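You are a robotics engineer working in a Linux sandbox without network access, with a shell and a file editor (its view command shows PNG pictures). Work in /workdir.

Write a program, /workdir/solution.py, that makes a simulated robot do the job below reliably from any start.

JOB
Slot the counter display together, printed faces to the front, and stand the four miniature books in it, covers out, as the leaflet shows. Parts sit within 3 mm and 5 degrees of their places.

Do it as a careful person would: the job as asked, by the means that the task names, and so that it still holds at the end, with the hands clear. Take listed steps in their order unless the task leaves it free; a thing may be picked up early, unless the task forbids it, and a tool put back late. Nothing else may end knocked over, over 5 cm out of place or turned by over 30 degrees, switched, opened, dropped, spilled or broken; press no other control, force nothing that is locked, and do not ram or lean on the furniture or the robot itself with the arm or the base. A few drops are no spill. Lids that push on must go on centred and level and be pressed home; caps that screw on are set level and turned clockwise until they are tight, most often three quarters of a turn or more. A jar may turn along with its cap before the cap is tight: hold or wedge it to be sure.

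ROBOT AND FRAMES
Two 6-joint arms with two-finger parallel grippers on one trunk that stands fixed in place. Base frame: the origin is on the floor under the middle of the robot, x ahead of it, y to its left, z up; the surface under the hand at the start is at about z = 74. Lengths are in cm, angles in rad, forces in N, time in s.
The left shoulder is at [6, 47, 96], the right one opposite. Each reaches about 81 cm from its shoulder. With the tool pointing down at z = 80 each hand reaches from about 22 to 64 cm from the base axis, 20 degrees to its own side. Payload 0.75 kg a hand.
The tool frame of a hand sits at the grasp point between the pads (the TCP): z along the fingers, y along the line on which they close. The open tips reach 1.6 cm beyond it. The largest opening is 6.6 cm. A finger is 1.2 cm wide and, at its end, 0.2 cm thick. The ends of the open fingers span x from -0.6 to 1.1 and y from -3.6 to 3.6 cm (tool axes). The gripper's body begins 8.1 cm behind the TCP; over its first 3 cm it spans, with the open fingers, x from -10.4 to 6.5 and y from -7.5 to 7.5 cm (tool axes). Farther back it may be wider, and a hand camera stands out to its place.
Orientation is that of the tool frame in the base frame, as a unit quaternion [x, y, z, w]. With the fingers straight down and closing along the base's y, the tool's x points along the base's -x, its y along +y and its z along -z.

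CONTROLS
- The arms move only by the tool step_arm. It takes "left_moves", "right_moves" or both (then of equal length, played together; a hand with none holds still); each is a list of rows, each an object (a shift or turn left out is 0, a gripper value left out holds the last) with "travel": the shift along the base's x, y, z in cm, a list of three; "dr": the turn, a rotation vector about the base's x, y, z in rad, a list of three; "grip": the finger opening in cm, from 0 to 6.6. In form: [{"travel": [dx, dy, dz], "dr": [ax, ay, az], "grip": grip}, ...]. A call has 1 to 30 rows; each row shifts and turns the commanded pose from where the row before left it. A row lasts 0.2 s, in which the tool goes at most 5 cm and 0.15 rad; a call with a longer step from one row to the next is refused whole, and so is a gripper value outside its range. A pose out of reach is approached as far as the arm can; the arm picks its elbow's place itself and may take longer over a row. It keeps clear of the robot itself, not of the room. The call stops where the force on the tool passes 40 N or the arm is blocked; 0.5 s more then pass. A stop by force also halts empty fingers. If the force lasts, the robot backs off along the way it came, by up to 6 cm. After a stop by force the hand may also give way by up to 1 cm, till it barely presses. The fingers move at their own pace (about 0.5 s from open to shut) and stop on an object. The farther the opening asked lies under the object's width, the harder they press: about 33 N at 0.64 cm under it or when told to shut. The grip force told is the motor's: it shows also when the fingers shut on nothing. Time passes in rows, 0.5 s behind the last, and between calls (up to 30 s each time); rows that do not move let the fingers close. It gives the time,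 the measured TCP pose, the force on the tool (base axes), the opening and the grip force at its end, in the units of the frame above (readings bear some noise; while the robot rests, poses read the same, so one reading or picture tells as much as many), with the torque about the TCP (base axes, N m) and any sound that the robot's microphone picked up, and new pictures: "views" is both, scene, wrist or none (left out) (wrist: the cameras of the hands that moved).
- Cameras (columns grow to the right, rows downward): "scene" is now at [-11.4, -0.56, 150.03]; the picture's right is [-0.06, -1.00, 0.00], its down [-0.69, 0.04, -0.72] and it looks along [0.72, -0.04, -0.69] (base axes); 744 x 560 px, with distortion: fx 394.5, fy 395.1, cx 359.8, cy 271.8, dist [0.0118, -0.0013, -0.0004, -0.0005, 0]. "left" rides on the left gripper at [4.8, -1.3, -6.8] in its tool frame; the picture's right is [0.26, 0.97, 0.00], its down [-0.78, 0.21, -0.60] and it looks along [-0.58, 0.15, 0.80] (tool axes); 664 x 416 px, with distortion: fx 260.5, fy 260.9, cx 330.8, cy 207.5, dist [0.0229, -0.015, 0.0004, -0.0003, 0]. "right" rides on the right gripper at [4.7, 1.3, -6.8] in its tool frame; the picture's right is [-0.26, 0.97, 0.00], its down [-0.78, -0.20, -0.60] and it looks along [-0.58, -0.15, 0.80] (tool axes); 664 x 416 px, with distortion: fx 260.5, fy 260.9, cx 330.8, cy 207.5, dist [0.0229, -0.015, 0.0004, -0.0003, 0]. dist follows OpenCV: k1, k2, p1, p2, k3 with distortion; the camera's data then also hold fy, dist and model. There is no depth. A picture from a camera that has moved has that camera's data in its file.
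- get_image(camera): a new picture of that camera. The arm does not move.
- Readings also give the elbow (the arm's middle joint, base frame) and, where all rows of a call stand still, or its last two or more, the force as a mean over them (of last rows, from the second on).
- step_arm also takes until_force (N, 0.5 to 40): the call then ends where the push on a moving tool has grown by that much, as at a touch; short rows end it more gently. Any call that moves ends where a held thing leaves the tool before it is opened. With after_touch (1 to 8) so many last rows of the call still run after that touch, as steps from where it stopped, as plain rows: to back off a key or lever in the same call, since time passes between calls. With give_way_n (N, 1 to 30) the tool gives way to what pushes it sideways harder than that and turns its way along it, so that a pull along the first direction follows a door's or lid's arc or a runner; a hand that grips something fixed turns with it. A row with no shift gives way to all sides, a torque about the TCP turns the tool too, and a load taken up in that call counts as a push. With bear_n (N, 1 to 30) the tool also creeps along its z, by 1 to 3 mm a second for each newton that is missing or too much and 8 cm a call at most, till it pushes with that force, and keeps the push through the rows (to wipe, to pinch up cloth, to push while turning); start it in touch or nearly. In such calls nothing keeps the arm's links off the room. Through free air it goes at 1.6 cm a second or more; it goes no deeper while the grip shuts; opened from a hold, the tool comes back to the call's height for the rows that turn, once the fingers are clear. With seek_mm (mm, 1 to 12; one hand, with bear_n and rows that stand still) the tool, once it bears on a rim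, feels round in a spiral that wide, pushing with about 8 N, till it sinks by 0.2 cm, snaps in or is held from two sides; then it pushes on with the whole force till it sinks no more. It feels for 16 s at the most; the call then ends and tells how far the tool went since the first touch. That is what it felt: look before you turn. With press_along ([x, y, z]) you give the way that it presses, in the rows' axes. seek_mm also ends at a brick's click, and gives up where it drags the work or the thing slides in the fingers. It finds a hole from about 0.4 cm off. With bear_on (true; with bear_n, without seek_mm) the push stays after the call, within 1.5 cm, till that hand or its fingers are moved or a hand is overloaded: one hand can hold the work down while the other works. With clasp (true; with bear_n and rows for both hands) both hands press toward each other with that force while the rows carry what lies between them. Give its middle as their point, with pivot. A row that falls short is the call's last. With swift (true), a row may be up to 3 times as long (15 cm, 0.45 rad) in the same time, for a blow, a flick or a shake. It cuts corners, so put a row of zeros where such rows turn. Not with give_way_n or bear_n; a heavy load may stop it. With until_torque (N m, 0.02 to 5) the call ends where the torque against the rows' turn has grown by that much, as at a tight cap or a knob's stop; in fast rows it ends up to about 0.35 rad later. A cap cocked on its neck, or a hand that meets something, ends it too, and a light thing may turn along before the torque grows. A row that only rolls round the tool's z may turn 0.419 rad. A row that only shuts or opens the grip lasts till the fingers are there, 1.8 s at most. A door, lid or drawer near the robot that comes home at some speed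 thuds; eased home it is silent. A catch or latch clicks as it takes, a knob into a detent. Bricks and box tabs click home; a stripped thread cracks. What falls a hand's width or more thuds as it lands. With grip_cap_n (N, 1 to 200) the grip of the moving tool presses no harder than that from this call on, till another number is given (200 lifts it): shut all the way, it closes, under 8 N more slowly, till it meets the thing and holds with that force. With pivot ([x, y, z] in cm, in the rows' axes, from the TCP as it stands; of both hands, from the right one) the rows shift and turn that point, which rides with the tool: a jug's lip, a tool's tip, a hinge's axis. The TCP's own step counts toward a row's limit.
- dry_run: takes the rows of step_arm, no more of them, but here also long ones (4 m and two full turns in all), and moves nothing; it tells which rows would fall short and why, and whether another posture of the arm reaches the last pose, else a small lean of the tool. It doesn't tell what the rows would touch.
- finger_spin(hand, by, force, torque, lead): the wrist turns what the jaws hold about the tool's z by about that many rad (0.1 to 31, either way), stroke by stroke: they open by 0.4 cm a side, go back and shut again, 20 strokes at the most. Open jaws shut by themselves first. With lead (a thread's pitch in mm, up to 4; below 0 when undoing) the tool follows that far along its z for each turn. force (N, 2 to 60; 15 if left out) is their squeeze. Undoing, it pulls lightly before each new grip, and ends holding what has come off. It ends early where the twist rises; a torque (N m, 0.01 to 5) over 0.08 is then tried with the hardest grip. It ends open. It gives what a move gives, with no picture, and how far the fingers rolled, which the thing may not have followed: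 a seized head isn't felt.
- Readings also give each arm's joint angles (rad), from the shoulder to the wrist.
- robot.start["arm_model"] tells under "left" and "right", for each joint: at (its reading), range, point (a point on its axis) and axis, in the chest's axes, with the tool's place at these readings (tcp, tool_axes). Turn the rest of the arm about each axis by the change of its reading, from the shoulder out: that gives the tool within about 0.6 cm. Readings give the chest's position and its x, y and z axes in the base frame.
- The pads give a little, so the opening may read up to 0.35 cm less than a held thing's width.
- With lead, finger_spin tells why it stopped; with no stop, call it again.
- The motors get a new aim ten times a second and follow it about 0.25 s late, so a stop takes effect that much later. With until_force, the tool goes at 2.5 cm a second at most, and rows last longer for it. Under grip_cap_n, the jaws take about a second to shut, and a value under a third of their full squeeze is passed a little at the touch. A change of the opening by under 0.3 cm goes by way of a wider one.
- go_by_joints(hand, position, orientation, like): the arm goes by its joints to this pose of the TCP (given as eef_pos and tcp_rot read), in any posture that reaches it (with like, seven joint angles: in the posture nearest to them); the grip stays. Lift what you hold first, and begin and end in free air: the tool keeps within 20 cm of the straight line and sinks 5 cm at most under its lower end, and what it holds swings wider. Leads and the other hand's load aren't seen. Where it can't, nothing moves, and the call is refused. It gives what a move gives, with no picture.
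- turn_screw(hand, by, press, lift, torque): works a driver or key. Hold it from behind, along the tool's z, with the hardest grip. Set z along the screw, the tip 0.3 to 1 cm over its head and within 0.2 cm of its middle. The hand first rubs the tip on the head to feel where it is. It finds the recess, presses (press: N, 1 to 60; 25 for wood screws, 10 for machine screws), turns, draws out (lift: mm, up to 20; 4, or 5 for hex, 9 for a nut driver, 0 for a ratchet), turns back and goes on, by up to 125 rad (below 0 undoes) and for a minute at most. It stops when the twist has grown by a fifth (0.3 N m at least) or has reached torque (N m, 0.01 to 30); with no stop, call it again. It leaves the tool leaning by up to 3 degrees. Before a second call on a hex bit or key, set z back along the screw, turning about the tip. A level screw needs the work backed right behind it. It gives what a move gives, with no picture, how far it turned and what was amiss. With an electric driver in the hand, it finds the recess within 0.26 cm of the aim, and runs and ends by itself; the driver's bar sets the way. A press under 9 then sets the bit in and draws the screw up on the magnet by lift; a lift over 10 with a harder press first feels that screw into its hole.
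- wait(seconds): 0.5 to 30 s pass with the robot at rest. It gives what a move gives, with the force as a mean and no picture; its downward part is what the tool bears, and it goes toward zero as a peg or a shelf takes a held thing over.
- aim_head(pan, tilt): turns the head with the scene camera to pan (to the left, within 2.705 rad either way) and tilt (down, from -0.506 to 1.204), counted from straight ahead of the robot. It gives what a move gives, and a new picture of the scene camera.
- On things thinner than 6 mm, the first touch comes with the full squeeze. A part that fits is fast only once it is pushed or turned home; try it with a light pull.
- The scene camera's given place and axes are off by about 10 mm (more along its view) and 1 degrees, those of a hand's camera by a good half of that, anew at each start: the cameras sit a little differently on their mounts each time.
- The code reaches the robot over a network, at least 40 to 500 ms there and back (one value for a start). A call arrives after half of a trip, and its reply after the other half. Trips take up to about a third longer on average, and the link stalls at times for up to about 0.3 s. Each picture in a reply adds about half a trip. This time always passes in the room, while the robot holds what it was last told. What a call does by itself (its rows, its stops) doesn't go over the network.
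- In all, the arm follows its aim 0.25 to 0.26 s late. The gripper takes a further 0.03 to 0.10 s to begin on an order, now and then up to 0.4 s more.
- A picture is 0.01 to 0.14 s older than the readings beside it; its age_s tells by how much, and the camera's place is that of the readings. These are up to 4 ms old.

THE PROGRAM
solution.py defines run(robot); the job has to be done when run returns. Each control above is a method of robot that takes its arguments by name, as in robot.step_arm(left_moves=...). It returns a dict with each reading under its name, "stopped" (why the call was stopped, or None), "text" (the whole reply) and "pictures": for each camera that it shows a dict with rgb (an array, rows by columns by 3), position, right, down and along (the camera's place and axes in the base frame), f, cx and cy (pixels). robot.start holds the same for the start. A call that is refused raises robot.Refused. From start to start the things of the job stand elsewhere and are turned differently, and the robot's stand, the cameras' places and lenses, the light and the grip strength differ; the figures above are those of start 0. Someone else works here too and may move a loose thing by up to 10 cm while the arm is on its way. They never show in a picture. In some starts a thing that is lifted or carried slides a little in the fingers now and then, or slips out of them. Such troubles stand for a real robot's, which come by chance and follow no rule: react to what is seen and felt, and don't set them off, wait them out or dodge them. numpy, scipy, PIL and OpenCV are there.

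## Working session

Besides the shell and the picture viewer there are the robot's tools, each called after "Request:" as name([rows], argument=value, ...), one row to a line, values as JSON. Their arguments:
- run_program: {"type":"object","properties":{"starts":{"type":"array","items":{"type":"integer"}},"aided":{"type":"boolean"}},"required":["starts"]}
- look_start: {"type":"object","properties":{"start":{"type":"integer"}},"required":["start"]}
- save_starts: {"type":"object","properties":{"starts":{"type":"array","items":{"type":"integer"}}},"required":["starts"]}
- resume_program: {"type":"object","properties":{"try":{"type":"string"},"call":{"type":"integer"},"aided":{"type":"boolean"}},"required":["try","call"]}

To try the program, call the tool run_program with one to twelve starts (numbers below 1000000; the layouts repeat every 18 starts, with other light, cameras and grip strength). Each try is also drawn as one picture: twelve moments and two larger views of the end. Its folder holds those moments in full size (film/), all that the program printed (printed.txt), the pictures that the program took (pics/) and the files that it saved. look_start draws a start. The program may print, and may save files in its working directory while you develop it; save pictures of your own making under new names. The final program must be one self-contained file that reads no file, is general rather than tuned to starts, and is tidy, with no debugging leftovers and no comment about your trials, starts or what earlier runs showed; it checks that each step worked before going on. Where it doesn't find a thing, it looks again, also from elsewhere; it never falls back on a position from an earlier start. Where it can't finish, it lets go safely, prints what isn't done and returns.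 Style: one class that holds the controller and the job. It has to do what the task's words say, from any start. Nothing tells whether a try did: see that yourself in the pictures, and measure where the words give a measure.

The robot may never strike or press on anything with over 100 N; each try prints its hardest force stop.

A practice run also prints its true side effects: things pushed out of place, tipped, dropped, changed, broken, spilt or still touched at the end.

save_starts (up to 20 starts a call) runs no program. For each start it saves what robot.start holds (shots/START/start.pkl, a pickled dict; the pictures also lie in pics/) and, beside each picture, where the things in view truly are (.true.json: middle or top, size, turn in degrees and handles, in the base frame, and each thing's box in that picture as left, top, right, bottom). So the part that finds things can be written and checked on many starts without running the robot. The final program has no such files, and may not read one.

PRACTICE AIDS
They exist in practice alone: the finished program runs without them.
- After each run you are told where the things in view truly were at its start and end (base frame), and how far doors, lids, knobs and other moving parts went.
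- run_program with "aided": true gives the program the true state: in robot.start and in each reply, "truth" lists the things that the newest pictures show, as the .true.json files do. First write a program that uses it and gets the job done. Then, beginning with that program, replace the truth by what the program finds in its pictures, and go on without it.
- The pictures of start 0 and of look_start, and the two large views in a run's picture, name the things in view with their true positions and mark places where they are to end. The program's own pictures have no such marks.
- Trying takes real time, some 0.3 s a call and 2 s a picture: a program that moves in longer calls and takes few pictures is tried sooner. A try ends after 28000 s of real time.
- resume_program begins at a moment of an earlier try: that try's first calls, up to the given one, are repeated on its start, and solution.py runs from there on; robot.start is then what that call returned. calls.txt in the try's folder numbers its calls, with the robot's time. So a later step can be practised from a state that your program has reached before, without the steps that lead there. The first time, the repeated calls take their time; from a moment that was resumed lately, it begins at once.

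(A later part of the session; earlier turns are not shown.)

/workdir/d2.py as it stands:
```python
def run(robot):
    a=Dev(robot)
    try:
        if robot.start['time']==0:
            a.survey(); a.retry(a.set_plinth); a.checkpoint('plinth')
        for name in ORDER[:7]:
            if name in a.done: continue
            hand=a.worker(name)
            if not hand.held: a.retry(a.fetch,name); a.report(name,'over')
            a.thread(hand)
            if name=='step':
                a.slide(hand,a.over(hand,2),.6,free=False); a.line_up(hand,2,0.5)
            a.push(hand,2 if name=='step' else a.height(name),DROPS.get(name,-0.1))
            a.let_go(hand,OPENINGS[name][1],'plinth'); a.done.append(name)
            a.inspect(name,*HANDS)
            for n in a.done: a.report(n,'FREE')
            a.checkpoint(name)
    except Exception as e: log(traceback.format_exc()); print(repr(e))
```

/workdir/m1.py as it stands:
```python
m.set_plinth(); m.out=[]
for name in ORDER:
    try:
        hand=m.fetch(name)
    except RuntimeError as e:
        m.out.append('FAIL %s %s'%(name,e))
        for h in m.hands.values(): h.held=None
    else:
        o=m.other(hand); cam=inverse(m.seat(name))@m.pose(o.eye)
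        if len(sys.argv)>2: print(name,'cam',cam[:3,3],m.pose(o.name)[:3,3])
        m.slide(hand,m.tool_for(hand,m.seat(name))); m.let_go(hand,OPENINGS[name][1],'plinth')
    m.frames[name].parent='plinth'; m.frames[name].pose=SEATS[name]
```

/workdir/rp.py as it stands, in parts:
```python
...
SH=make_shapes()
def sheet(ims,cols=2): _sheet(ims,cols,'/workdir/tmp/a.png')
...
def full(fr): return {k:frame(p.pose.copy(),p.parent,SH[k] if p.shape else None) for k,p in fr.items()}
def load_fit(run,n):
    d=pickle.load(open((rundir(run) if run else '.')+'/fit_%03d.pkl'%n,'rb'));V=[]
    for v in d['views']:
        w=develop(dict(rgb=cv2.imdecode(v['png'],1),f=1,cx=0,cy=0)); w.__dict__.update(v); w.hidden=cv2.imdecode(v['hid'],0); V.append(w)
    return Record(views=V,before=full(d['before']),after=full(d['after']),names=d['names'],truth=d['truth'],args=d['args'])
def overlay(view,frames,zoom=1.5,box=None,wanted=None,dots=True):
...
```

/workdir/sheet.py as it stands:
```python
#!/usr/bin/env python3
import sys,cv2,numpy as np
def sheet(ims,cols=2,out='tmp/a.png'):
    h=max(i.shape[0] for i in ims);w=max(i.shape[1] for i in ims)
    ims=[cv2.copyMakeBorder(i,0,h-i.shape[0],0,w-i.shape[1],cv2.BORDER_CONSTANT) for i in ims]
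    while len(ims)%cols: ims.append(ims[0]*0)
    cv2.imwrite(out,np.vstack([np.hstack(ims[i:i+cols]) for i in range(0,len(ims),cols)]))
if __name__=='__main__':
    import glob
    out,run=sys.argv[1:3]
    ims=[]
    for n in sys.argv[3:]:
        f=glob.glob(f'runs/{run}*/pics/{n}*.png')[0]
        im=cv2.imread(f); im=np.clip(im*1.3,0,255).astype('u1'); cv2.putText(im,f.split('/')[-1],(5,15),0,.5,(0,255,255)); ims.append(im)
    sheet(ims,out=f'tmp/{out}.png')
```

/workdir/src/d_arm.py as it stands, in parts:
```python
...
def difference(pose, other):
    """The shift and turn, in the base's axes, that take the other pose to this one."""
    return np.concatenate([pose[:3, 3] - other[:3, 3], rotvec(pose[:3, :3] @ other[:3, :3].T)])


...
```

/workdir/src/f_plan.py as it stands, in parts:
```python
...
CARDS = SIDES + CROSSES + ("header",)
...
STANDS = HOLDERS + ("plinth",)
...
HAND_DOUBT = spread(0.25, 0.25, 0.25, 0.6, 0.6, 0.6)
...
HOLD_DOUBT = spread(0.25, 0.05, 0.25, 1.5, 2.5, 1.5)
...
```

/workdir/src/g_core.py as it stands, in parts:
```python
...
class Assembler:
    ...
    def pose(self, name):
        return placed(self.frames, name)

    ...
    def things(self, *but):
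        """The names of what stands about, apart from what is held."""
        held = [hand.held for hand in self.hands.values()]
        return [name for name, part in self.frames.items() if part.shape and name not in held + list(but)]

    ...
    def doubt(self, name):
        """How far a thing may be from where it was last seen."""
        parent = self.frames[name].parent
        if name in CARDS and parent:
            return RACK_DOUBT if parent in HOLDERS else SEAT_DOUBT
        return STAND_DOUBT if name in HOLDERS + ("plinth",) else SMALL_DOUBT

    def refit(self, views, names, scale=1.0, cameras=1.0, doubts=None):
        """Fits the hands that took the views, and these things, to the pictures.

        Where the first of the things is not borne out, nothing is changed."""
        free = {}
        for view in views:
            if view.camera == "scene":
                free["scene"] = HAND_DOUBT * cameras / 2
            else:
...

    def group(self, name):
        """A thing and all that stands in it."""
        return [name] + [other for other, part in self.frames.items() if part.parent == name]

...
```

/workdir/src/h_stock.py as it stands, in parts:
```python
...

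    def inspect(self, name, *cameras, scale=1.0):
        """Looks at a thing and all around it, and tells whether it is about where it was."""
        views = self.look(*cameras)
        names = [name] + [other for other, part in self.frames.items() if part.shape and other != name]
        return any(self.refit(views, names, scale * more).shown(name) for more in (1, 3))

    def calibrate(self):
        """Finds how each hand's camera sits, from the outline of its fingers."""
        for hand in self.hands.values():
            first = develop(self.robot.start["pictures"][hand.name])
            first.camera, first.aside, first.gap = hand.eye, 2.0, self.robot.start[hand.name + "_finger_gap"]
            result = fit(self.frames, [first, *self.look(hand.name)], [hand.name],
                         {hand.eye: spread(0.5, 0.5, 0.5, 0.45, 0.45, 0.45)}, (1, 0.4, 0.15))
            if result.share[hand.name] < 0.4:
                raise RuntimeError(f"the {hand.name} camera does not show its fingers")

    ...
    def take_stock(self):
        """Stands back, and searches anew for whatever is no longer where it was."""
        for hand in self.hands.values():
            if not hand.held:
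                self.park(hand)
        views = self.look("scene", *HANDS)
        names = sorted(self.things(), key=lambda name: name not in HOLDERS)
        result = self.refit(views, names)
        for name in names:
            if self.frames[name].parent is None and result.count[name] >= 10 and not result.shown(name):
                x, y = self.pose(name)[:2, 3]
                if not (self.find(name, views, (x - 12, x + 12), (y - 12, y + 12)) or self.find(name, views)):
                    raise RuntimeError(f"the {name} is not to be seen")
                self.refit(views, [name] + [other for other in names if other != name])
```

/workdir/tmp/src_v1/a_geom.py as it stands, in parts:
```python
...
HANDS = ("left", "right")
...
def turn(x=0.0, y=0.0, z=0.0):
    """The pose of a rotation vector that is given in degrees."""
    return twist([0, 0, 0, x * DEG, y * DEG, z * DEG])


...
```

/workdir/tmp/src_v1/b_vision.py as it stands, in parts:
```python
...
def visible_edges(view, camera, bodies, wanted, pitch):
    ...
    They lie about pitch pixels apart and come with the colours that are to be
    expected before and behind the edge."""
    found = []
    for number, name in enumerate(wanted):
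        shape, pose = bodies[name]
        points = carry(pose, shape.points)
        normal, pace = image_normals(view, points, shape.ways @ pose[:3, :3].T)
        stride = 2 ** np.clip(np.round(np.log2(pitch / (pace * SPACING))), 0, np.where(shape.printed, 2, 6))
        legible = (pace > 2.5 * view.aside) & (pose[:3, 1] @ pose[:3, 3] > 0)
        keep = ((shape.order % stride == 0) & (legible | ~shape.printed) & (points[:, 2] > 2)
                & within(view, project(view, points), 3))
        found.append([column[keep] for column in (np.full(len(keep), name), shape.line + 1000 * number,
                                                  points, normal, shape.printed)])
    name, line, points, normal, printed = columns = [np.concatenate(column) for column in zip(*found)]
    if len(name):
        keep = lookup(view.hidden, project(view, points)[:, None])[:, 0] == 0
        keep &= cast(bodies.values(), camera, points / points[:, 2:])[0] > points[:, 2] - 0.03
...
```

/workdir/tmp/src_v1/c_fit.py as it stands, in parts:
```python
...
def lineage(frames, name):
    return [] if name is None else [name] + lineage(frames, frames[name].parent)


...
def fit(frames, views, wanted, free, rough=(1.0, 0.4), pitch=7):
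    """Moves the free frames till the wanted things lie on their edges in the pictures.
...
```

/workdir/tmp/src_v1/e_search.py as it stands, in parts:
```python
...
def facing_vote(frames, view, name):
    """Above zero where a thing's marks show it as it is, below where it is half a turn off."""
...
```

```bash
cd /workdir; sed -n 30,80p rp.py | cut -c1-220; python3 - <<'EOF'
import subprocess,cv2,numpy as np
ims=[]
for run,n in(('019_start7','8z'),('019_start9','30z'),('019_start6','53z')):
    subprocess.run(['python3','rp.py',run,n],capture_output=True); ims.append(cv2.imread('/workdir/tmp/a.png'))
w=max(i.shape[1] for i in ims)
cv2.imwrite('/workdir/tmp/b.png',np.vstack([np.pad(i,((0,0),(0,w-i.shape[1]),(0,0))) for i in ims])); print([i.shape for i in ims])
EOF
```

```text
        w=develop(dict(rgb=cv2.imdecode(v['png'],1),f=1,cx=0,cy=0)); w.__dict__.update(v); w.hidden=cv2.imdecode(v['hid'],0); V.append(w)
    return Record(views=V,before=full(d['before']),after=full(d['after']),names=d['names'],truth=d['truth'],args=d['args'])
def overlay(view,frames,zoom=1.5,box=None,wanted=None,dots=True):
    im=np.clip(view.rgb[...,::-1]*1.3,0,255).astype('u1')
    im[view.hidden>0]=im[view.hidden>0]*0.7+np.array([50,0,0])
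    s=measure(frames,view,wanted or [n for n in frames if frames[n].shape],{},np.zeros((0,0)),5)
    if box=='auto' and s:
        px=project(view,s.edges.points); box=(*np.maximum(px.min(0)-15,0).astype(int),*np.minimum(px.max(0)+15,view.size).astype(int))
    x0,y0,x1,y1=box if box not in(None,'auto') else (0,0,*view.size)
    if zoom>20: zoom=zoom/max(x1-x0,1.3*(y1-y0))
    im=cv2.resize(im[y0:y1,x0:x1],None,fx=zoom,fy=zoom,interpolation=cv2.INTER_CUBIC)
    if s and dots:
        px=(project(view,s.edges.points)-[x0,y0]+.5)*zoom-.5
        f=(s.worth*(np.abs(s.places)<1.3)).max(1)
        for p,w in zip(px,f):
            cv2.circle(im,tuple(np.round(p*16).astype(int)),14,(0,255,0) if w>.3 else (0,255,255) if w>.1 else (0,0,255),-1,shift=4,lineType=cv2.LINE_AA)
    return im
if __name__=='__main__':
    run=sys.argv[1]; ims=[]
    for a in sys.argv[2:]:
        f=load_fit(run,int(a.strip('bnz')))
        ims+=[overlay(v,f.before if 'b' in a else f.after,750,'auto',f.names[:1] if 'z' in a else None,'n' not in a) for v in f.views]
    sheet(ims,min(2,len(ims)))
[(577, 818, 3), (577, 1500, 3), (577, 1500, 3)]
```

View /workdir/tmp/b.png

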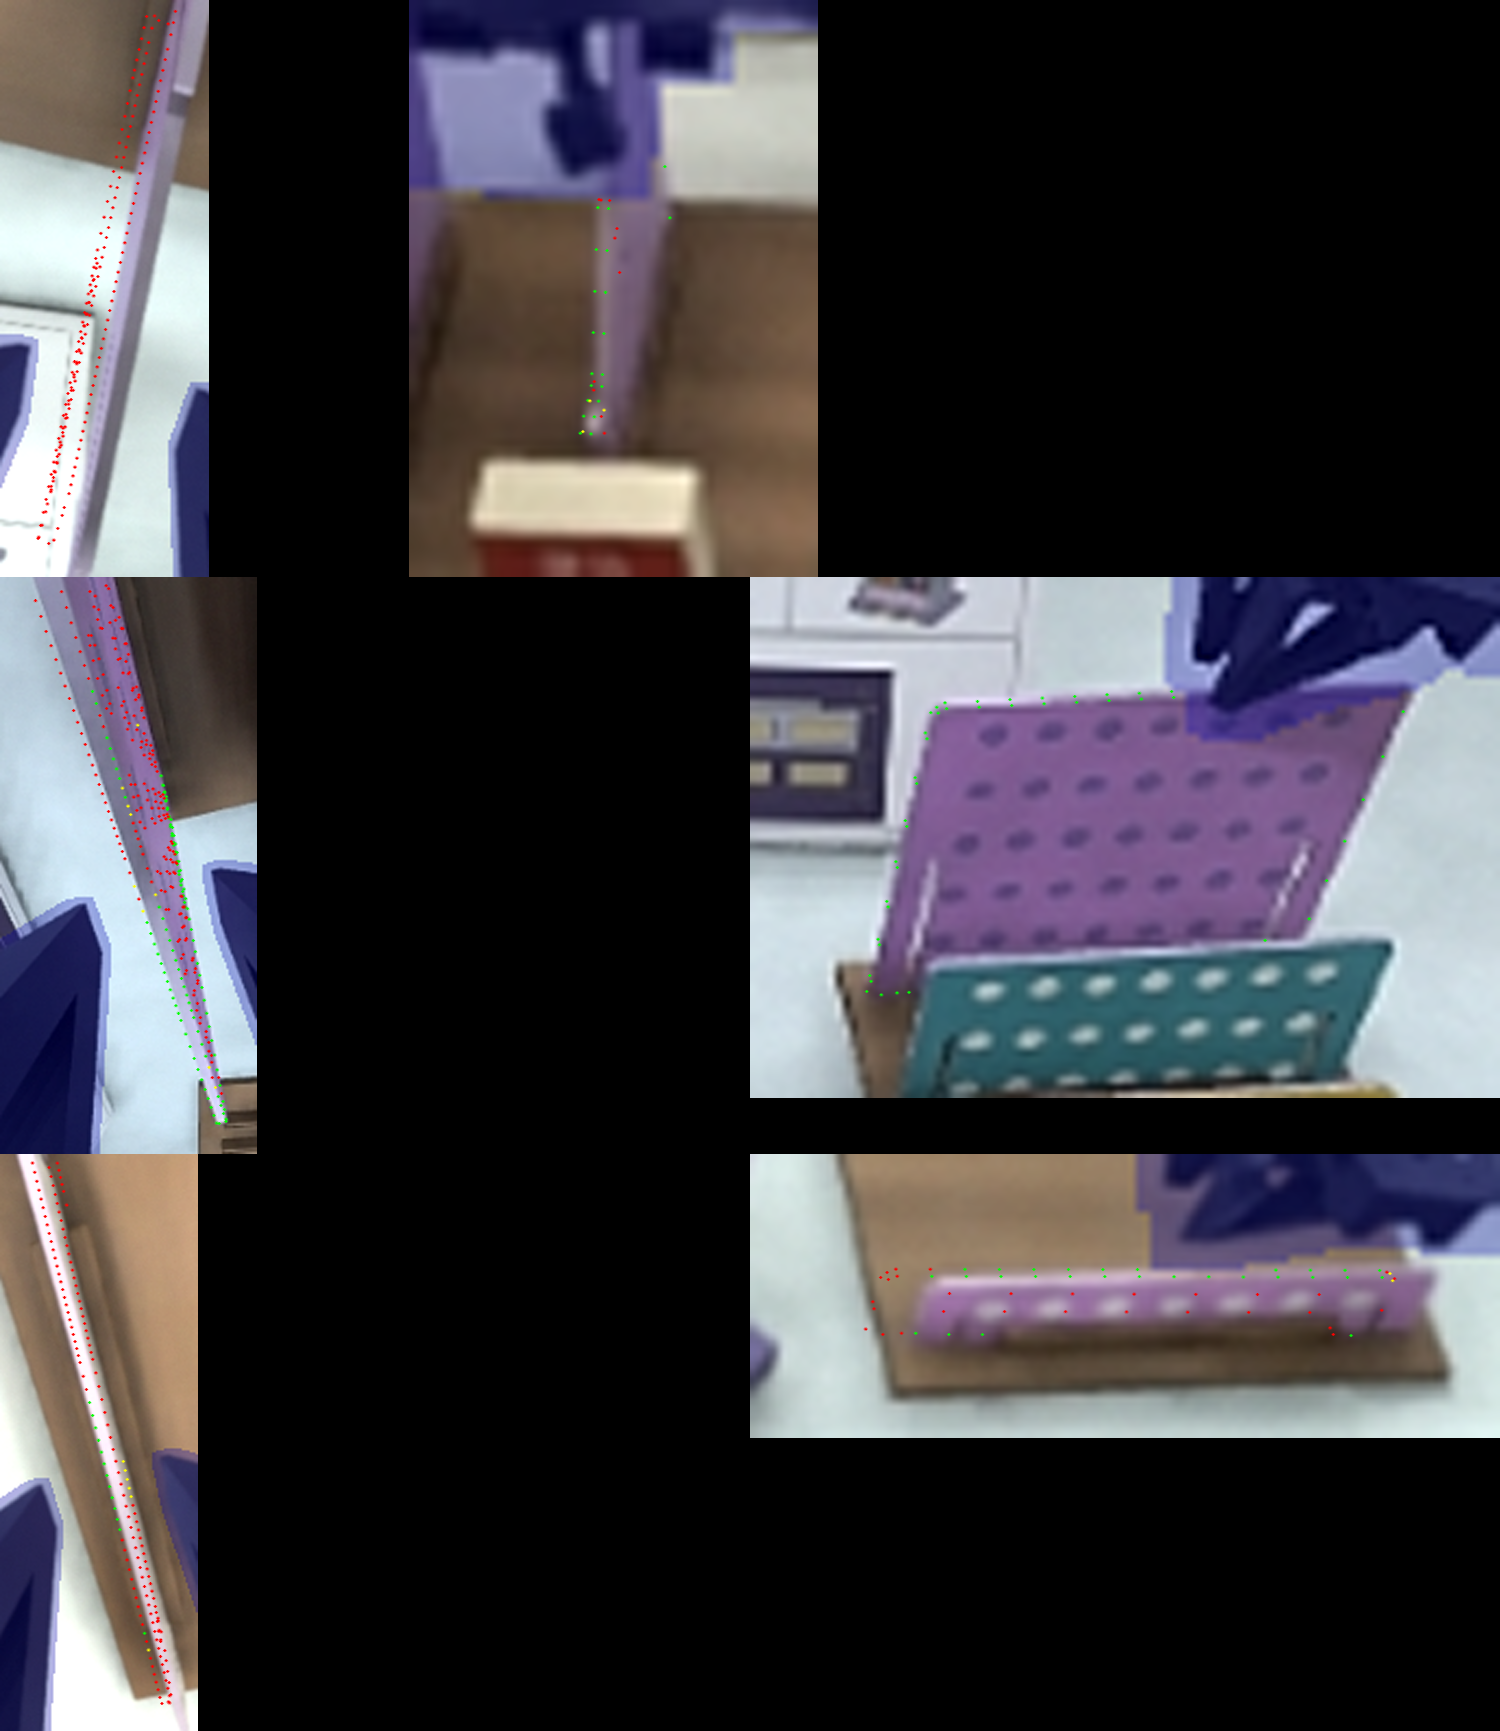

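```bash
cd /workdir; python3 - <<'EOF'
p='src/g_core.py'; s=open(p).read()
a=s.index('    def refit(self'); b=s.index('    def group(self')
s=s[:a]+'''    def refit(self, views, names, others=(), scale=1.0):
        """Fits the hands that took the views, and these things, to the pictures, and tells which things show.

        The others only help to place the cameras.  Where the first of the things
        is not borne out, nothing is changed."""
        free, held = {}, [hand.held for hand in self.hands.values()]
        for view in views:
            if view.camera == "scene":
                free["scene"] = HAND_DOUBT / 2
            else:
                free[self.frames[view.camera].parent] = HAND_DOUBT
        cameras, movers = list(free), {name: self.frames[name].parent if name in held else name for name in [*names, *others]}
        for name in sorted(movers, key=lambda name: len(lineage(self.frames, name))):
            free[movers[name]] = HOLD_DOUBT * scale if name in held else self.doubt(name) * (1 if name in CARDS else scale)
        before = {name: self.frames[name].pose for name in free}
        result = fit(self.frames, views, list(movers), free)
        result.shown = [name for name in movers if result.count[name] >= 10 and result.share[name] >= (0.36 if name in CARDS or name in held else 0.5)]
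        kept = cameras + [movers[name] for name in names if name in result.shown or name in STANDS] if names[0] in result.shown else []
        for name in free:
            if name not in kept:
                self.frames[name].pose = before[name]
            elif name in HANDS:
                self.learn_offsets(self.hands[name], result.sigma[name])
        for name in result.shown:
            if name in self.votes and name in kept and self.frames[name].parent is None:
                self.votes[name] += sum(facing_vote(self.frames, view, name) for view in views)
                if self.votes[name] < 0:
                    self.frames[name].pose = self.frames[name].pose @ turn(z=180)
                    self.votes[name] *= -1
        return result

'''+s[b:]
open(p,'w').write(s)

p='src/h_stock.py'; s=open(p).read()
a=s.index('    def inspect(self'); b=s.index('    def calibrate(self')
s=s[:a]+'''    def inspect(self, name, *cameras):
        """Looks at a thing and at what it stands in or goes into, and tells whether it is about where it was."""
        views, root = self.look(*cameras), lineage(self.frames, name)[-1]
        names = list(dict.fromkeys([name] + self.group("plinth" if root in HANDS else root)))
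        others = [other for other in self.things(*names) if "scene" in cameras and (
            other in STANDS or np.linalg.norm(difference(self.pose(other), self.pose(name))[:2]) < 18)]
        return any(name in self.refit(views, names, others, scale).shown for scale in (1, 3))

'''+s[b:]
s=s.replace("result = self.refit(views, names)\n","result = self.refit(views, names)\n").replace("not result.shown(name)","name not in result.shown")
s=s.replace("self.refit(views, [name] + [other for other in names if other != name])","self.refit(views, self.group(name), self.things(*self.group(name)))")
open(p,'w').write(s)

p='src/b_vision.py'; s=open(p).read()
s=s.replace("legible = (pace > 2.5 * view.aside) & (pose[:3, 1] @ pose[:3, 3] > 0)","legible = points @ pose[:3, 1] / (points ** 2).sum(1) * view.focal[0] > 2.5 * view.aside")
open(p,'w').write(s)
EOF
cat > rf.py <<'EOF'
"""rf.py RUN:N[z] ... refit saved fits with the present code, and draw them"""
__main=__name__; __name__='x'
exec(open('/workdir/rp.py').read())
class Bare(Assembler):
    def __init__(s,f,frames=None):
        s.frames=frames or full(f.before); s.shapes=SH; s.votes={}; s.views=f.views
        s.hands={h:Record(name=h,held=next((k for k,p in s.frames.items() if p.parent==h+' hold'),None)) for h in HANDS}
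    def learn_offsets(s,*a): pass
    def look(s,*c): return s.views
    def refit(s,*a):
        s.r=super().refit(*a); return s.r
def again(f,frames=None):
    a=Bare(f,frames); a.ok=a.inspect(f.names[0],*[v.camera.split()[0] for v in f.views]); return a
if __main=='__main__':
    ims=[]
    for arg in sys.argv[1:]:
        run,n=arg.split(':'); f=load_fit(run,int(n.strip('zh'))); t=time.time(); a=again(f); nm=f.names[0]
        print(arg,nm,a.ok,a.r.count[nm],round(a.r.share[nm],2),'%.1fs'%(time.time()-t))
        ims+=[overlay(v,a.frames,600,'auto',f.names[:1] if 'z' in n else None) for v in (f.views[:1] if 'h' in n else f.views)]
    sheet(ims,min(4 if 'h' in n else 2,len(ims)))
EOF
python3 rf.py 019_start7:8zh 019_start9:30zh 019_start6:53zh 011_start0:18zh
```

```text
019_start7:8zh left side True 149 0.5 0.9s
019_start9:30zh back True 151 0.88 1.2s
019_start6:53zh lip True 158 0.44 0.9s
011_start0:18zh right side True 190 0.51 0.9s
```

View /workdir/tmp/a.png

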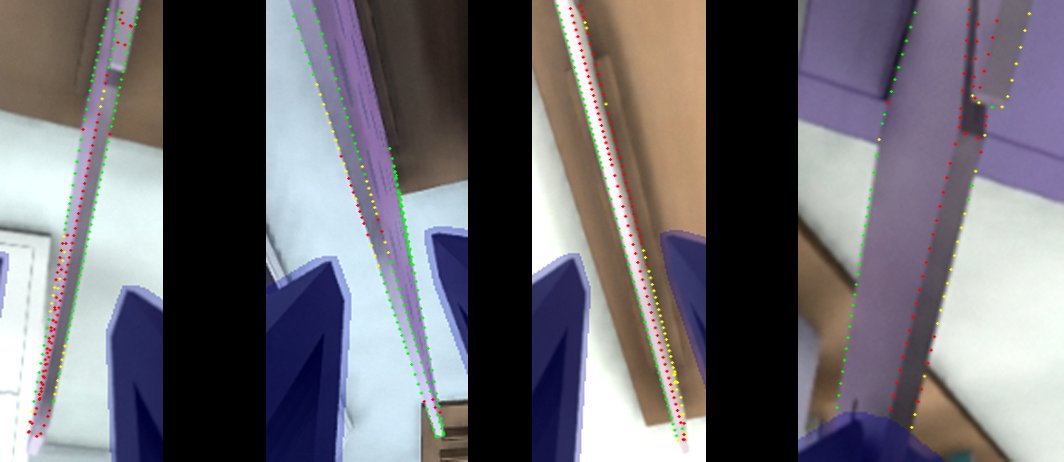

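```bash
cd /workdir; cat mock.py | cut -c1-240; cat m3.py | head -20 | cut -c1-200
```

```text
"""kinematic dry run of the plan on the true layouts"""
exec(open('/workdir/rp.py').read().split("if __name__")[0])
def truth_frames(things):
    fr={}
    for t in things:
        n=t['name']
        if 'book' in n: k=n.split()[0]; yaw=t['yaw']+90
        elif n in NAMES and NAMES[n] in STANDS+('step',): k=NAMES[n]; yaw=t['yaw']
        else: continue
        fr[k]=frame(shift(*t['centre'])@turn(z=yaw)@shift(z=-t['size'][2]/2),None,SH[k])
    for c,(h,p) in RACKS.items(): fr[c]=frame(p,h,SH[c])
    return fr
class Mock(Assembler):
    def __init__(s,n):
        d=pickle.load(open(f'/workdir/shots/{n}/start.pkl','rb'))
        super().__init__(Record(start=d)); s.rows=0; s.out=[]
        s.frames.update(truth_frames(json.load(open(f'/workdir/shots/{n}/pics/000_scene.true.json'))['things']))
        s.votes=dict.fromkeys(s.votes,9.)
        for h in s.hands.values():
            v=develop(d['pictures'][h.name]); s.lenses[h.name]=Record(size=v.size,focal=v.focal,centre=v.centre,dist=v.dist)
            s.play(h,s.angles_for(h,shift(32,38*h.side,101)@turn(z=-62*h.side)@turn(y=-33)@DOWN)[0])
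    def play(s,h,path,gap=None,free=True):
        s.rows+=len(path)+3; h.angles=path[-1]; h.gap=h.gap if gap is None else gap; s.frames[h.name].pose=s.tool_at(h,h.angles)[0]
    def relax(s,h): pass
    def set_gap(s,h,g): h.gap=g if g>0 else s.width
    def inspect(s,name,*c,**k):
        s.width=2.3 if name=='plinth' else 4 if name=='step' else 5.6 if name in BOOKS else .25; return True
    def choose(s,hand,name,*a):
        g=super().choose(hand,name,*a); s.last='%s:%.1f'%(name[:5],g.cost); return g
    def take(s,hand,name,g):
        s.out.append('%s t%.0f'%(s.last,np.arccos(-g.taking[2,2])/DEG)); super().take(hand,name,g)
    def drag(s,path):
        y=yaw_of(s.pose('plinth')); super().drag(path); s.out.append('drag %.0f r%.1f'%(wrap(yaw_of(s.pose('plinth'))-y),s.plinth_room(path).min()))
if __name__=='__main__':
    import traceback
    for n in map(int,sys.argv[2:] or range(18)):
        m=Mock(n); t=time.time()
        try: exec(sys.argv[1])
        except RuntimeError as e: m.out.append('FAIL %s @%s'%(e,[f.name for f in traceback.extract_tb(e.__traceback__)][2:]))
        print(n,m.pose('plinth')[:2,3],'%.0fs %.0fcpu'%(m.rows*.2,time.time()-t),' | '.join(m.out))
_r=Assembler.route
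def route(s,hand,goal):
    p=_r(s,hand,goal)
    if p is None:
        o=[]
        for n,b in [(n,s.boxes([n])) for n in s.things()]+[('arm',s.arm_boxes(s.other(hand))),('plat',[PLATFORM])]:
            t=s.room_along(hand,np.array([hand.angles,goal]),b)
            if t.min()<1.5: o.append((n,t))
        print('  noroute',hand.name,hand.held,hand.angles,goal,s.pose(hand.name)[:3,3],s.tool_at(hand,goal)[0][:3,3],o)
    return p
Mock.route=route
exec(open('/workdir/m1.py').read().replace('len(sys.argv)>2','0'))
```

```bash
cd /workdir && ls && wc -l src/*.py harness.py d2.py mock.py m*.py && cat build.py && cat src/a_geom.py
```

```text
an1.py
an2.py
an3.py
build.py
d1.py
d2.py
d3.py
d4.py
dev.py
e1.py
e2.py
e3.py
e4.py
e5.py
explib.py
fingcal.py
geo.py
harness.py
kin.py
lg
lg2
m1.py
m2.py
m3.py
mk.sh
mock.py
pics
rf.py
rp.py
runs
sheet.py
shots
solution.py
src
start0
t1.py
t10.py
t11.py
t12.py
t13.py
t14.py
t15.py
t16.py
t2.py
t3.py
t4.py
t5.py
t6.py
t7.py
t8.py
t9.py
tmp
   255 src/a_geom.py
   190 src/b_vision.py
   144 src/c_fit.py
   124 src/d_arm.py
    96 src/e_search.py
   122 src/f_plan.py
   400 src/g_core.py
    71 src/h_stock.py
   164 src/i_take.py
    99 src/j_fit.py
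   106 harness.py
    18 d2.py
    40 mock.py
    12 m1.py
    10 m2.py
    12 m3.py
    40 mock.py
  1903 total
#!/usr/bin/env python3
"""build.py [dev script]: solution.py from src, with the dev harness if a script is named"""
import glob,sys
s=''.join(open(f).read() for f in sorted(glob.glob('/workdir/src/[a-y]_*.py')))
if len(sys.argv)>1: s+='\n\n'+open('/workdir/harness.py').read()+'\n\n'+open(sys.argv[1]).read()
else: s+=open('/workdir/src/z_run.py').read()
compile(s,'solution.py','exec')
open('/workdir/solution.py','w').write(s)
"""Slots the counter display together and stands the four books in it.

Lengths are in cm.  A pose is a 4 x 4 matrix.  A part's own axes have x to the
right, y to the back and z up, with the origin under the middle of its foot.
"""
from itertools import product
from types import SimpleNamespace as Record

import cv2
import numpy as np
from scipy.sparse.csgraph import dijkstra
from scipy.spatial.transform import Rotation

TABLE_Z = 74.0
BOARD = 0.8
SPACING = 0.15
DEG = np.pi / 180
HANDS = ("left", "right")
BOOKS = ("red", "green", "yellow", "blue")


# ---------------------------------------------------------------- poses

def shift(x=0.0, y=0.0, z=0.0):
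    return twist([x, y, z, 0, 0, 0])


def turn(x=0.0, y=0.0, z=0.0):
    """The pose of a rotation vector that is given in degrees."""
    return twist([0, 0, 0, x * DEG, y * DEG, z * DEG])


def twist(six):
    pose = np.eye(4)
    pose[:3, :3] = cv2.Rodrigues(np.array(six[3:], float))[0]
    pose[:3, 3] = six[:3]
    return pose


def rotvec(matrix):
    return Rotation.from_matrix(matrix[:3, :3]).as_rotvec()


def untwist(pose):
    return np.concatenate([pose[:3, 3], rotvec(pose)])


def inverse(pose):
    back = np.eye(4)
    back[:3, :3] = pose[:3, :3].T
    back[:3, 3] = -pose[:3, 3] @ pose[:3, :3]
    return back


def carry(pose, points):
    return np.asarray(points, float) @ pose[:3, :3].T + pose[:3, 3]


def yaw_of(pose):
    return np.arctan2(pose[1, 0], pose[0, 0]) / DEG


def wrap(degrees):
    return (degrees + 180) % 360 - 180


def spread(x, y, z, about_x, about_y, about_z):
    """Standard deviations of a pose, given in cm and degrees."""
    return np.array([x, y, z, about_x * DEG, about_y * DEG, about_z * DEG])


# ---------------------------------------------------------------- shapes

# Log brightness (facing up), redness and blueness, relative to the table.
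PAINTS = {
    "table": (0.0, 0.0, 0.0), "room": (-0.6, 0.0, 0.0),
    "plinth": (-0.57, 0.16, 0.31), "bevel": (-0.75, 0.16, 0.31), "slot": (-1.3, 0.15, 0.3),
    "violet": (-0.12, 0.25, 0.22), "pink": (0.05, 0.37, 0.17), "teal": (-0.33, -0.54, 0.28),
    "gold": (-0.17, 0.22, -0.95), "wood": (-0.78, 0.25, -0.35), "rim": (0.05, 0.12, 0.08),
    "step": (0.2, 0.04, 0.1), "clip": (-0.05, 0.06, -0.04), "pages": (0.13, 0.07, -0.16),
    "dot": (0.1, 0.05, -0.05), "spot": (-0.25, 0.15, 0.3),
    "red": (-0.82, 0.92, -0.65), "green": (-0.5, -0.38, -0.15),
    "yellow": (-0.25, 0.18, -1.1), "blue": (-0.55, -0.29, 0.55),
}
SHADE = 0.55
LIGHT = 0.35


def tone(paint, up):
    """The colour to expect of a face whose normal has this upward part."""
    return np.array(PAINTS[paint]) - [SHADE * (1 - max(up, -0.3)), 0, 0]


def prism(outline, front, back, paints):
    """An anticlockwise outline in x and z, drawn out from y = front to back.

    paints are those of the front and of the back, and a function that gives
    the paint of the wall between two points of the outline."""
    outline = [tuple(point) for point in outline]
    sides = list(zip(outline, outline[1:] + outline[:1]))
    faces, edges = [], []
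    cuts = sorted({x for x, _ in outline})
    for a, b in zip(cuts, cuts[1:]):
        spans = [np.interp([a, b], *zip(*sorted(side))) for side in sides
                 if min(side)[0] <= a and max(side)[0] >= b]
        low, high = sorted(spans, key=sum)
        strip = [(a, low[0]), (b, low[1]), (b, high[1]), (a, high[0])]
        faces.append(([(x, front, z) for x, z in strip], paints[0]))
        faces.append(([(x, back, z) for x, z in strip[::-1]], paints[1]))
    for p, q in sides:
        wall = [(p[0], front, p[1]), (p[0], back, p[1]), (q[0], back, q[1]), (q[0], front, q[1])]
        faces.append((wall, paints[2](p, q)))
        edges += [(wall[0], wall[3]), (wall[1], wall[2]), (wall[0], wall[1])]
    return faces, edges


def block(xs, ys, zs, paint, front=None, left=None):
    outline = [(xs[0], zs[0]), (xs[1], zs[0]), (xs[1], zs[1]), (xs[0], zs[1])]
    walls = lambda p, q: left if left and p[0] == q[0] == xs[0] else paint
    return prism(outline, *ys, (front or paint, front or paint, walls))


def card(outline, paint, back=None):
    return prism(outline, -0.15, 0.15, (paint, back or paint, lambda p, q: "rim"))


def solid(pieces, boxes=None, dots=(), dot_paints=None, marks=None):
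    """Faces for casting rays, points along the edges for fitting, boxes to keep clear of.

    marks are spots, their normal and two paints: they show the first paint,
    and the spots that lie opposite show the second."""
    quads = np.array([quad for faces, _ in pieces for quad, _ in faces], float)
    normals = np.cross(quads[:, 2] - quads[:, 0], quads[:, 3] - quads[:, 1])
    areas = np.linalg.norm(normals, axis=1) / 2
    points, ways, order, line = [], [], [], []
    for number, (a, b) in enumerate(np.array([e for _, edges in pieces for e in edges], float)):
        length = np.linalg.norm(b - a)
        count = int(max(1, length // SPACING))
        points.append(a + np.outer((np.arange(count) + 0.5) / count, b - a))
        ways.append(np.tile((b - a) / length, (count, 1)))
        order.append(np.arange(count) - count // 2)
        line.append(np.full(count, number))
    printed = sum(map(len, points))
    angles = np.arange(16) * np.pi / 8
    for x, z in dots:
        points.append(np.c_[x + 0.55 * np.cos(angles), np.full(16, -0.151), z + 0.55 * np.sin(angles)])
        ways.append(np.c_[-np.sin(angles), np.zeros(16), np.cos(angles)])
        order.append(np.arange(16))
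        line.append(np.full(16, len(line)))
    points, order = np.vstack(points), np.concatenate(order)
    printed = np.arange(len(points)) >= printed
    low, high = quads.min((0, 1)), quads.max((0, 1))
    return Record(
        quads=quads, normals=normals / (2 * areas[:, None]), areas=areas,
        paints=np.array([PAINTS[paint] for faces, _ in pieces for _, paint in faces]),
        points=points, ways=np.vstack(ways), order=order, line=np.concatenate(line),
        printed=printed, dot_paints=dot_paints, marks=marks, low=low, high=high,
        boxes=np.array(boxes or [(low, high)], float), rim=points[(order % 8 == 0) & ~printed])


def cross_panel(height, slot, paint, rows, dot):
    outline = [(-9, 0)]
    for x in (-7.5, 7.5):
        outline += [(x - 0.33, 0), (x - 0.18, 0.15), (x - 0.18, slot),
                    (x + 0.18, slot), (x + 0.18, 0.15), (x + 0.33, 0)]
    outline += [(9, 0), (9, height - 0.4), (8.6, height), (-8.6, height), (-9, height - 0.4)]
    dots = [(x, height - 1.6 - 3 * row) for x in np.linspace(-6.5, 6.5, 7) for row in range(rows)]
    return solid([card(outline, paint, "violet")], dots=dots, dot_paints=(dot, paint))


def make_shapes():
    groove = [(-10, 0), (10, 0), (10, 2)]
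    for x in (7.5, -7.5):
        groove += [(x + 0.33, 2), (x + 0.18, 1.85), (x + 0.18, 0.6),
                   (x - 0.18, 0.6), (x - 0.18, 1.85), (x - 0.33, 2)]
    groove.append((-10, 2))
    walls = lambda p, q: ("plinth" if {p[1], q[1]} <= {0, 2} else "bevel" if 2 in (p[1], q[1]) else "slot")
    side = [(-5.8, 0), (5.8, 0), (6, 0.2), (6, 15.2), (5.8, 15.4), (4.15, 15.4), (3.98, 15.23),
            (3.98, 9.9), (3.62, 9.9), (3.62, 15.23), (3.45, 15.4), (-0.45, 9.35), (-0.62, 9.18),
            (-0.62, 5.95), (-0.98, 5.95), (-0.98, 9.18), (-1.15, 9.35), (-4.2, 5.0), (-4.37, 4.83),
            (-4.37, 3.2), (-4.73, 3.2), (-4.73, 4.83), (-4.9, 5.0), (-6, 5.0), (-6, 0.2)]
    sign = [(-7.5, 2), (7.5, 2), (7.5, 6.8), (7.15, 7.65), (6.3, 8), (-6.3, 8), (-7.15, 7.65), (-7.5, 6.8)]

    def rails(x, y, long, gap, top, across=True):
        spans = [(-gap / 2 - 0.4, -gap / 2), (gap / 2, gap / 2 + 0.4)]
        if across:
            return [block((x - long, x + long), (y + a, y + b), (BOARD, top), "wood") for a, b in spans]
        return [block((x + a, x + b), (y - long, y + long), (BOARD, top), "wood") for a, b in spans]

    shapes = {
        "plinth": solid([prism(groove, -6.06, 6.06, ("plinth", "plinth", walls)),
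                         block((-10, 10), (-7.3, -6.06), (0, 2), "plinth"),
                         block((-10, 10), (6.06, 7.3), (0, 2), "plinth"),
                         block((-6, 6), (-7.32, -7.3), (0.45, 1.55), "gold")],
                        marks=(corners(np.linspace(-5, 5, 11), [-7.33], [0.85, 1.15]), (0, -1, 0), "gold", "plinth")),
        "step": solid([block((-7.2, 7.2), (-2, 2), (0, 6), "step")]),
        "back": cross_panel(17, 8.5, "pink", 5, "spot"),
        "middle": cross_panel(8.8, 4.55, "teal", 3, "dot"),
        "lip": cross_panel(3.6, 1.8, "pink", 1, "dot"),
        "header": solid([card(sign, "gold", "violet"),
                         block((-3.5, 3.5), (-0.45, -0.18), (0, 2.8), "clip"),
                         block((-3.5, 3.5), (0.18, 0.45), (0, 2.8), "clip")]),
        "side holder": solid([block((-10, 10), (-13.5, 13.5), (0, BOARD), "wood")]
                             + rails(-3.5, 6, 5, 0.38, 2.2, False) + rails(3.5, 6, 5, 0.38, 2.2, False),
                             [((-10, -13.5, 0), (10, 13.5, BOARD)), ((-4.2, 1, 0), (4.2, 11, 2.2))]),
        "cross holder": solid([block((-10, 10), (-15, 15), (0, BOARD), "wood")]
                              + rails(0, -13, 6, 0.38, 2) + rails(0, 0.5, 2.5, 1.0, 2)
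                              + rails(0, 6.8, 6, 0.38, 2) + rails(0, 12.2, 6, 0.38, 2),
                              [((-10, -15, 0), (10, 15, BOARD)), ((-6, -13.7, 0), (6, -12.3, 2)), ((-6, -0.5, 0), (6, 13, 2))]),
    }
    stairs = [((x, -0.15, 0), (6, 0.15, z)) for x, z in
              ((-6, 5), (-4.2, 6.4), (-3.2, 7.9), (-2.2, 9.4), (-0.45, 10.9), (0.5, 12.4), (1.5, 13.9), (2.5, 15.4))]
    shapes["left side"] = shapes["right side"] = solid([card(side, "violet")], stairs)
    for book in BOOKS:
        spine = corners([-2.81], [-0.5, 0, 0.5], np.linspace(1, 7.2, 8))
        shapes[book] = solid([block((-2.8, 2.8), (-1.1, 1.1), (0, 8.2), "pages", book, book)],
                             marks=(spine, (-1, 0, 0), book, "pages"))
    return shapes


def finger_points(gap, sign):
    """The corners of a finger's blade and of its root, in the tool's axes."""
    blade = [(0.78, 0, 1.73), (-0.2, 0, 1.73), (0.78, 0.22, 1.73), (-0.2, 0.22, 1.73),
             (1.64, 0.43, -2.5), (1.64, 2.03, -2.5), (-1.73, 0.43, -2.5), (-1.73, 2.03, -2.5)]
    root = [(x, y, z) for x, z in ((1.7, -2.5), (2.75, -3.5), (2.95, -4.6), (2.7, -6.2), (2.0, -8.1),
                                   (-1.73, -2.5), (-2.64, -5), (-2.64, -8.1))
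            for y in (0.43 - 0.1 * (z + 2.5), 2.2 - 0.25 * max(z + 2.5, -3))]
    return [(np.array(part) + [0, gap / 2, 0]) * [1, sign, 1] for part in (blade, root)]


def finger_shape(gap):
    """The three edges of each finger that its own camera sees in outline."""
    lines = [((0.78, 0, 1.735), (-0.197, 0, 1.735), 0.25, 0.75, 5),
             ((-0.197, 0, 1.735), (-2.638, 0.68, -5), 0.06, 0.8, 20),
             ((0.781, 0.216, 1.735), (1.642, 2.035, -2.5), 0.06, 0.8, 20)]
    points, ways, inner = [], [], []
    for sign in (1, -1):
        for a, b, first, last, count in lines:
            along = np.linspace(first, last, count)[:, None]
            spots = (np.add(a, along * np.subtract(b, a)) + [0, gap / 2, 0]) * [1, sign, 1]
            points.append(spots)
            ways.append(np.tile(np.subtract(b, a) * [1, sign, 1], (count, 1)))
            inner.append(np.c_[np.full(count, 0.2), np.full(count, sign * (gap / 2 + 0.4)), spots[:, 2] - 0.6])
    line = np.concatenate([np.full(len(spots), number) for number, spots in enumerate(points)])
    return np.vstack(points), np.vstack(ways), np.vstack(inner), line


def corners(xs, ys, zs):
    return np.array([(x, y, z) for x in xs for y in ys for z in zs], float)


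HAND_BOXES = np.array([[(-2.4, -7.5, -11.2), (2.4, 7.5, -8.1)],
                       [(-3, -3.5, -22), (3, 3.5, -11)],
                       [(-10.6, -2.3, -15.5), (-3, 2.3, -9.8)],
                       [(2.4, -2.5, -9.0), (6.5, 2.5, -6.5)]])
```

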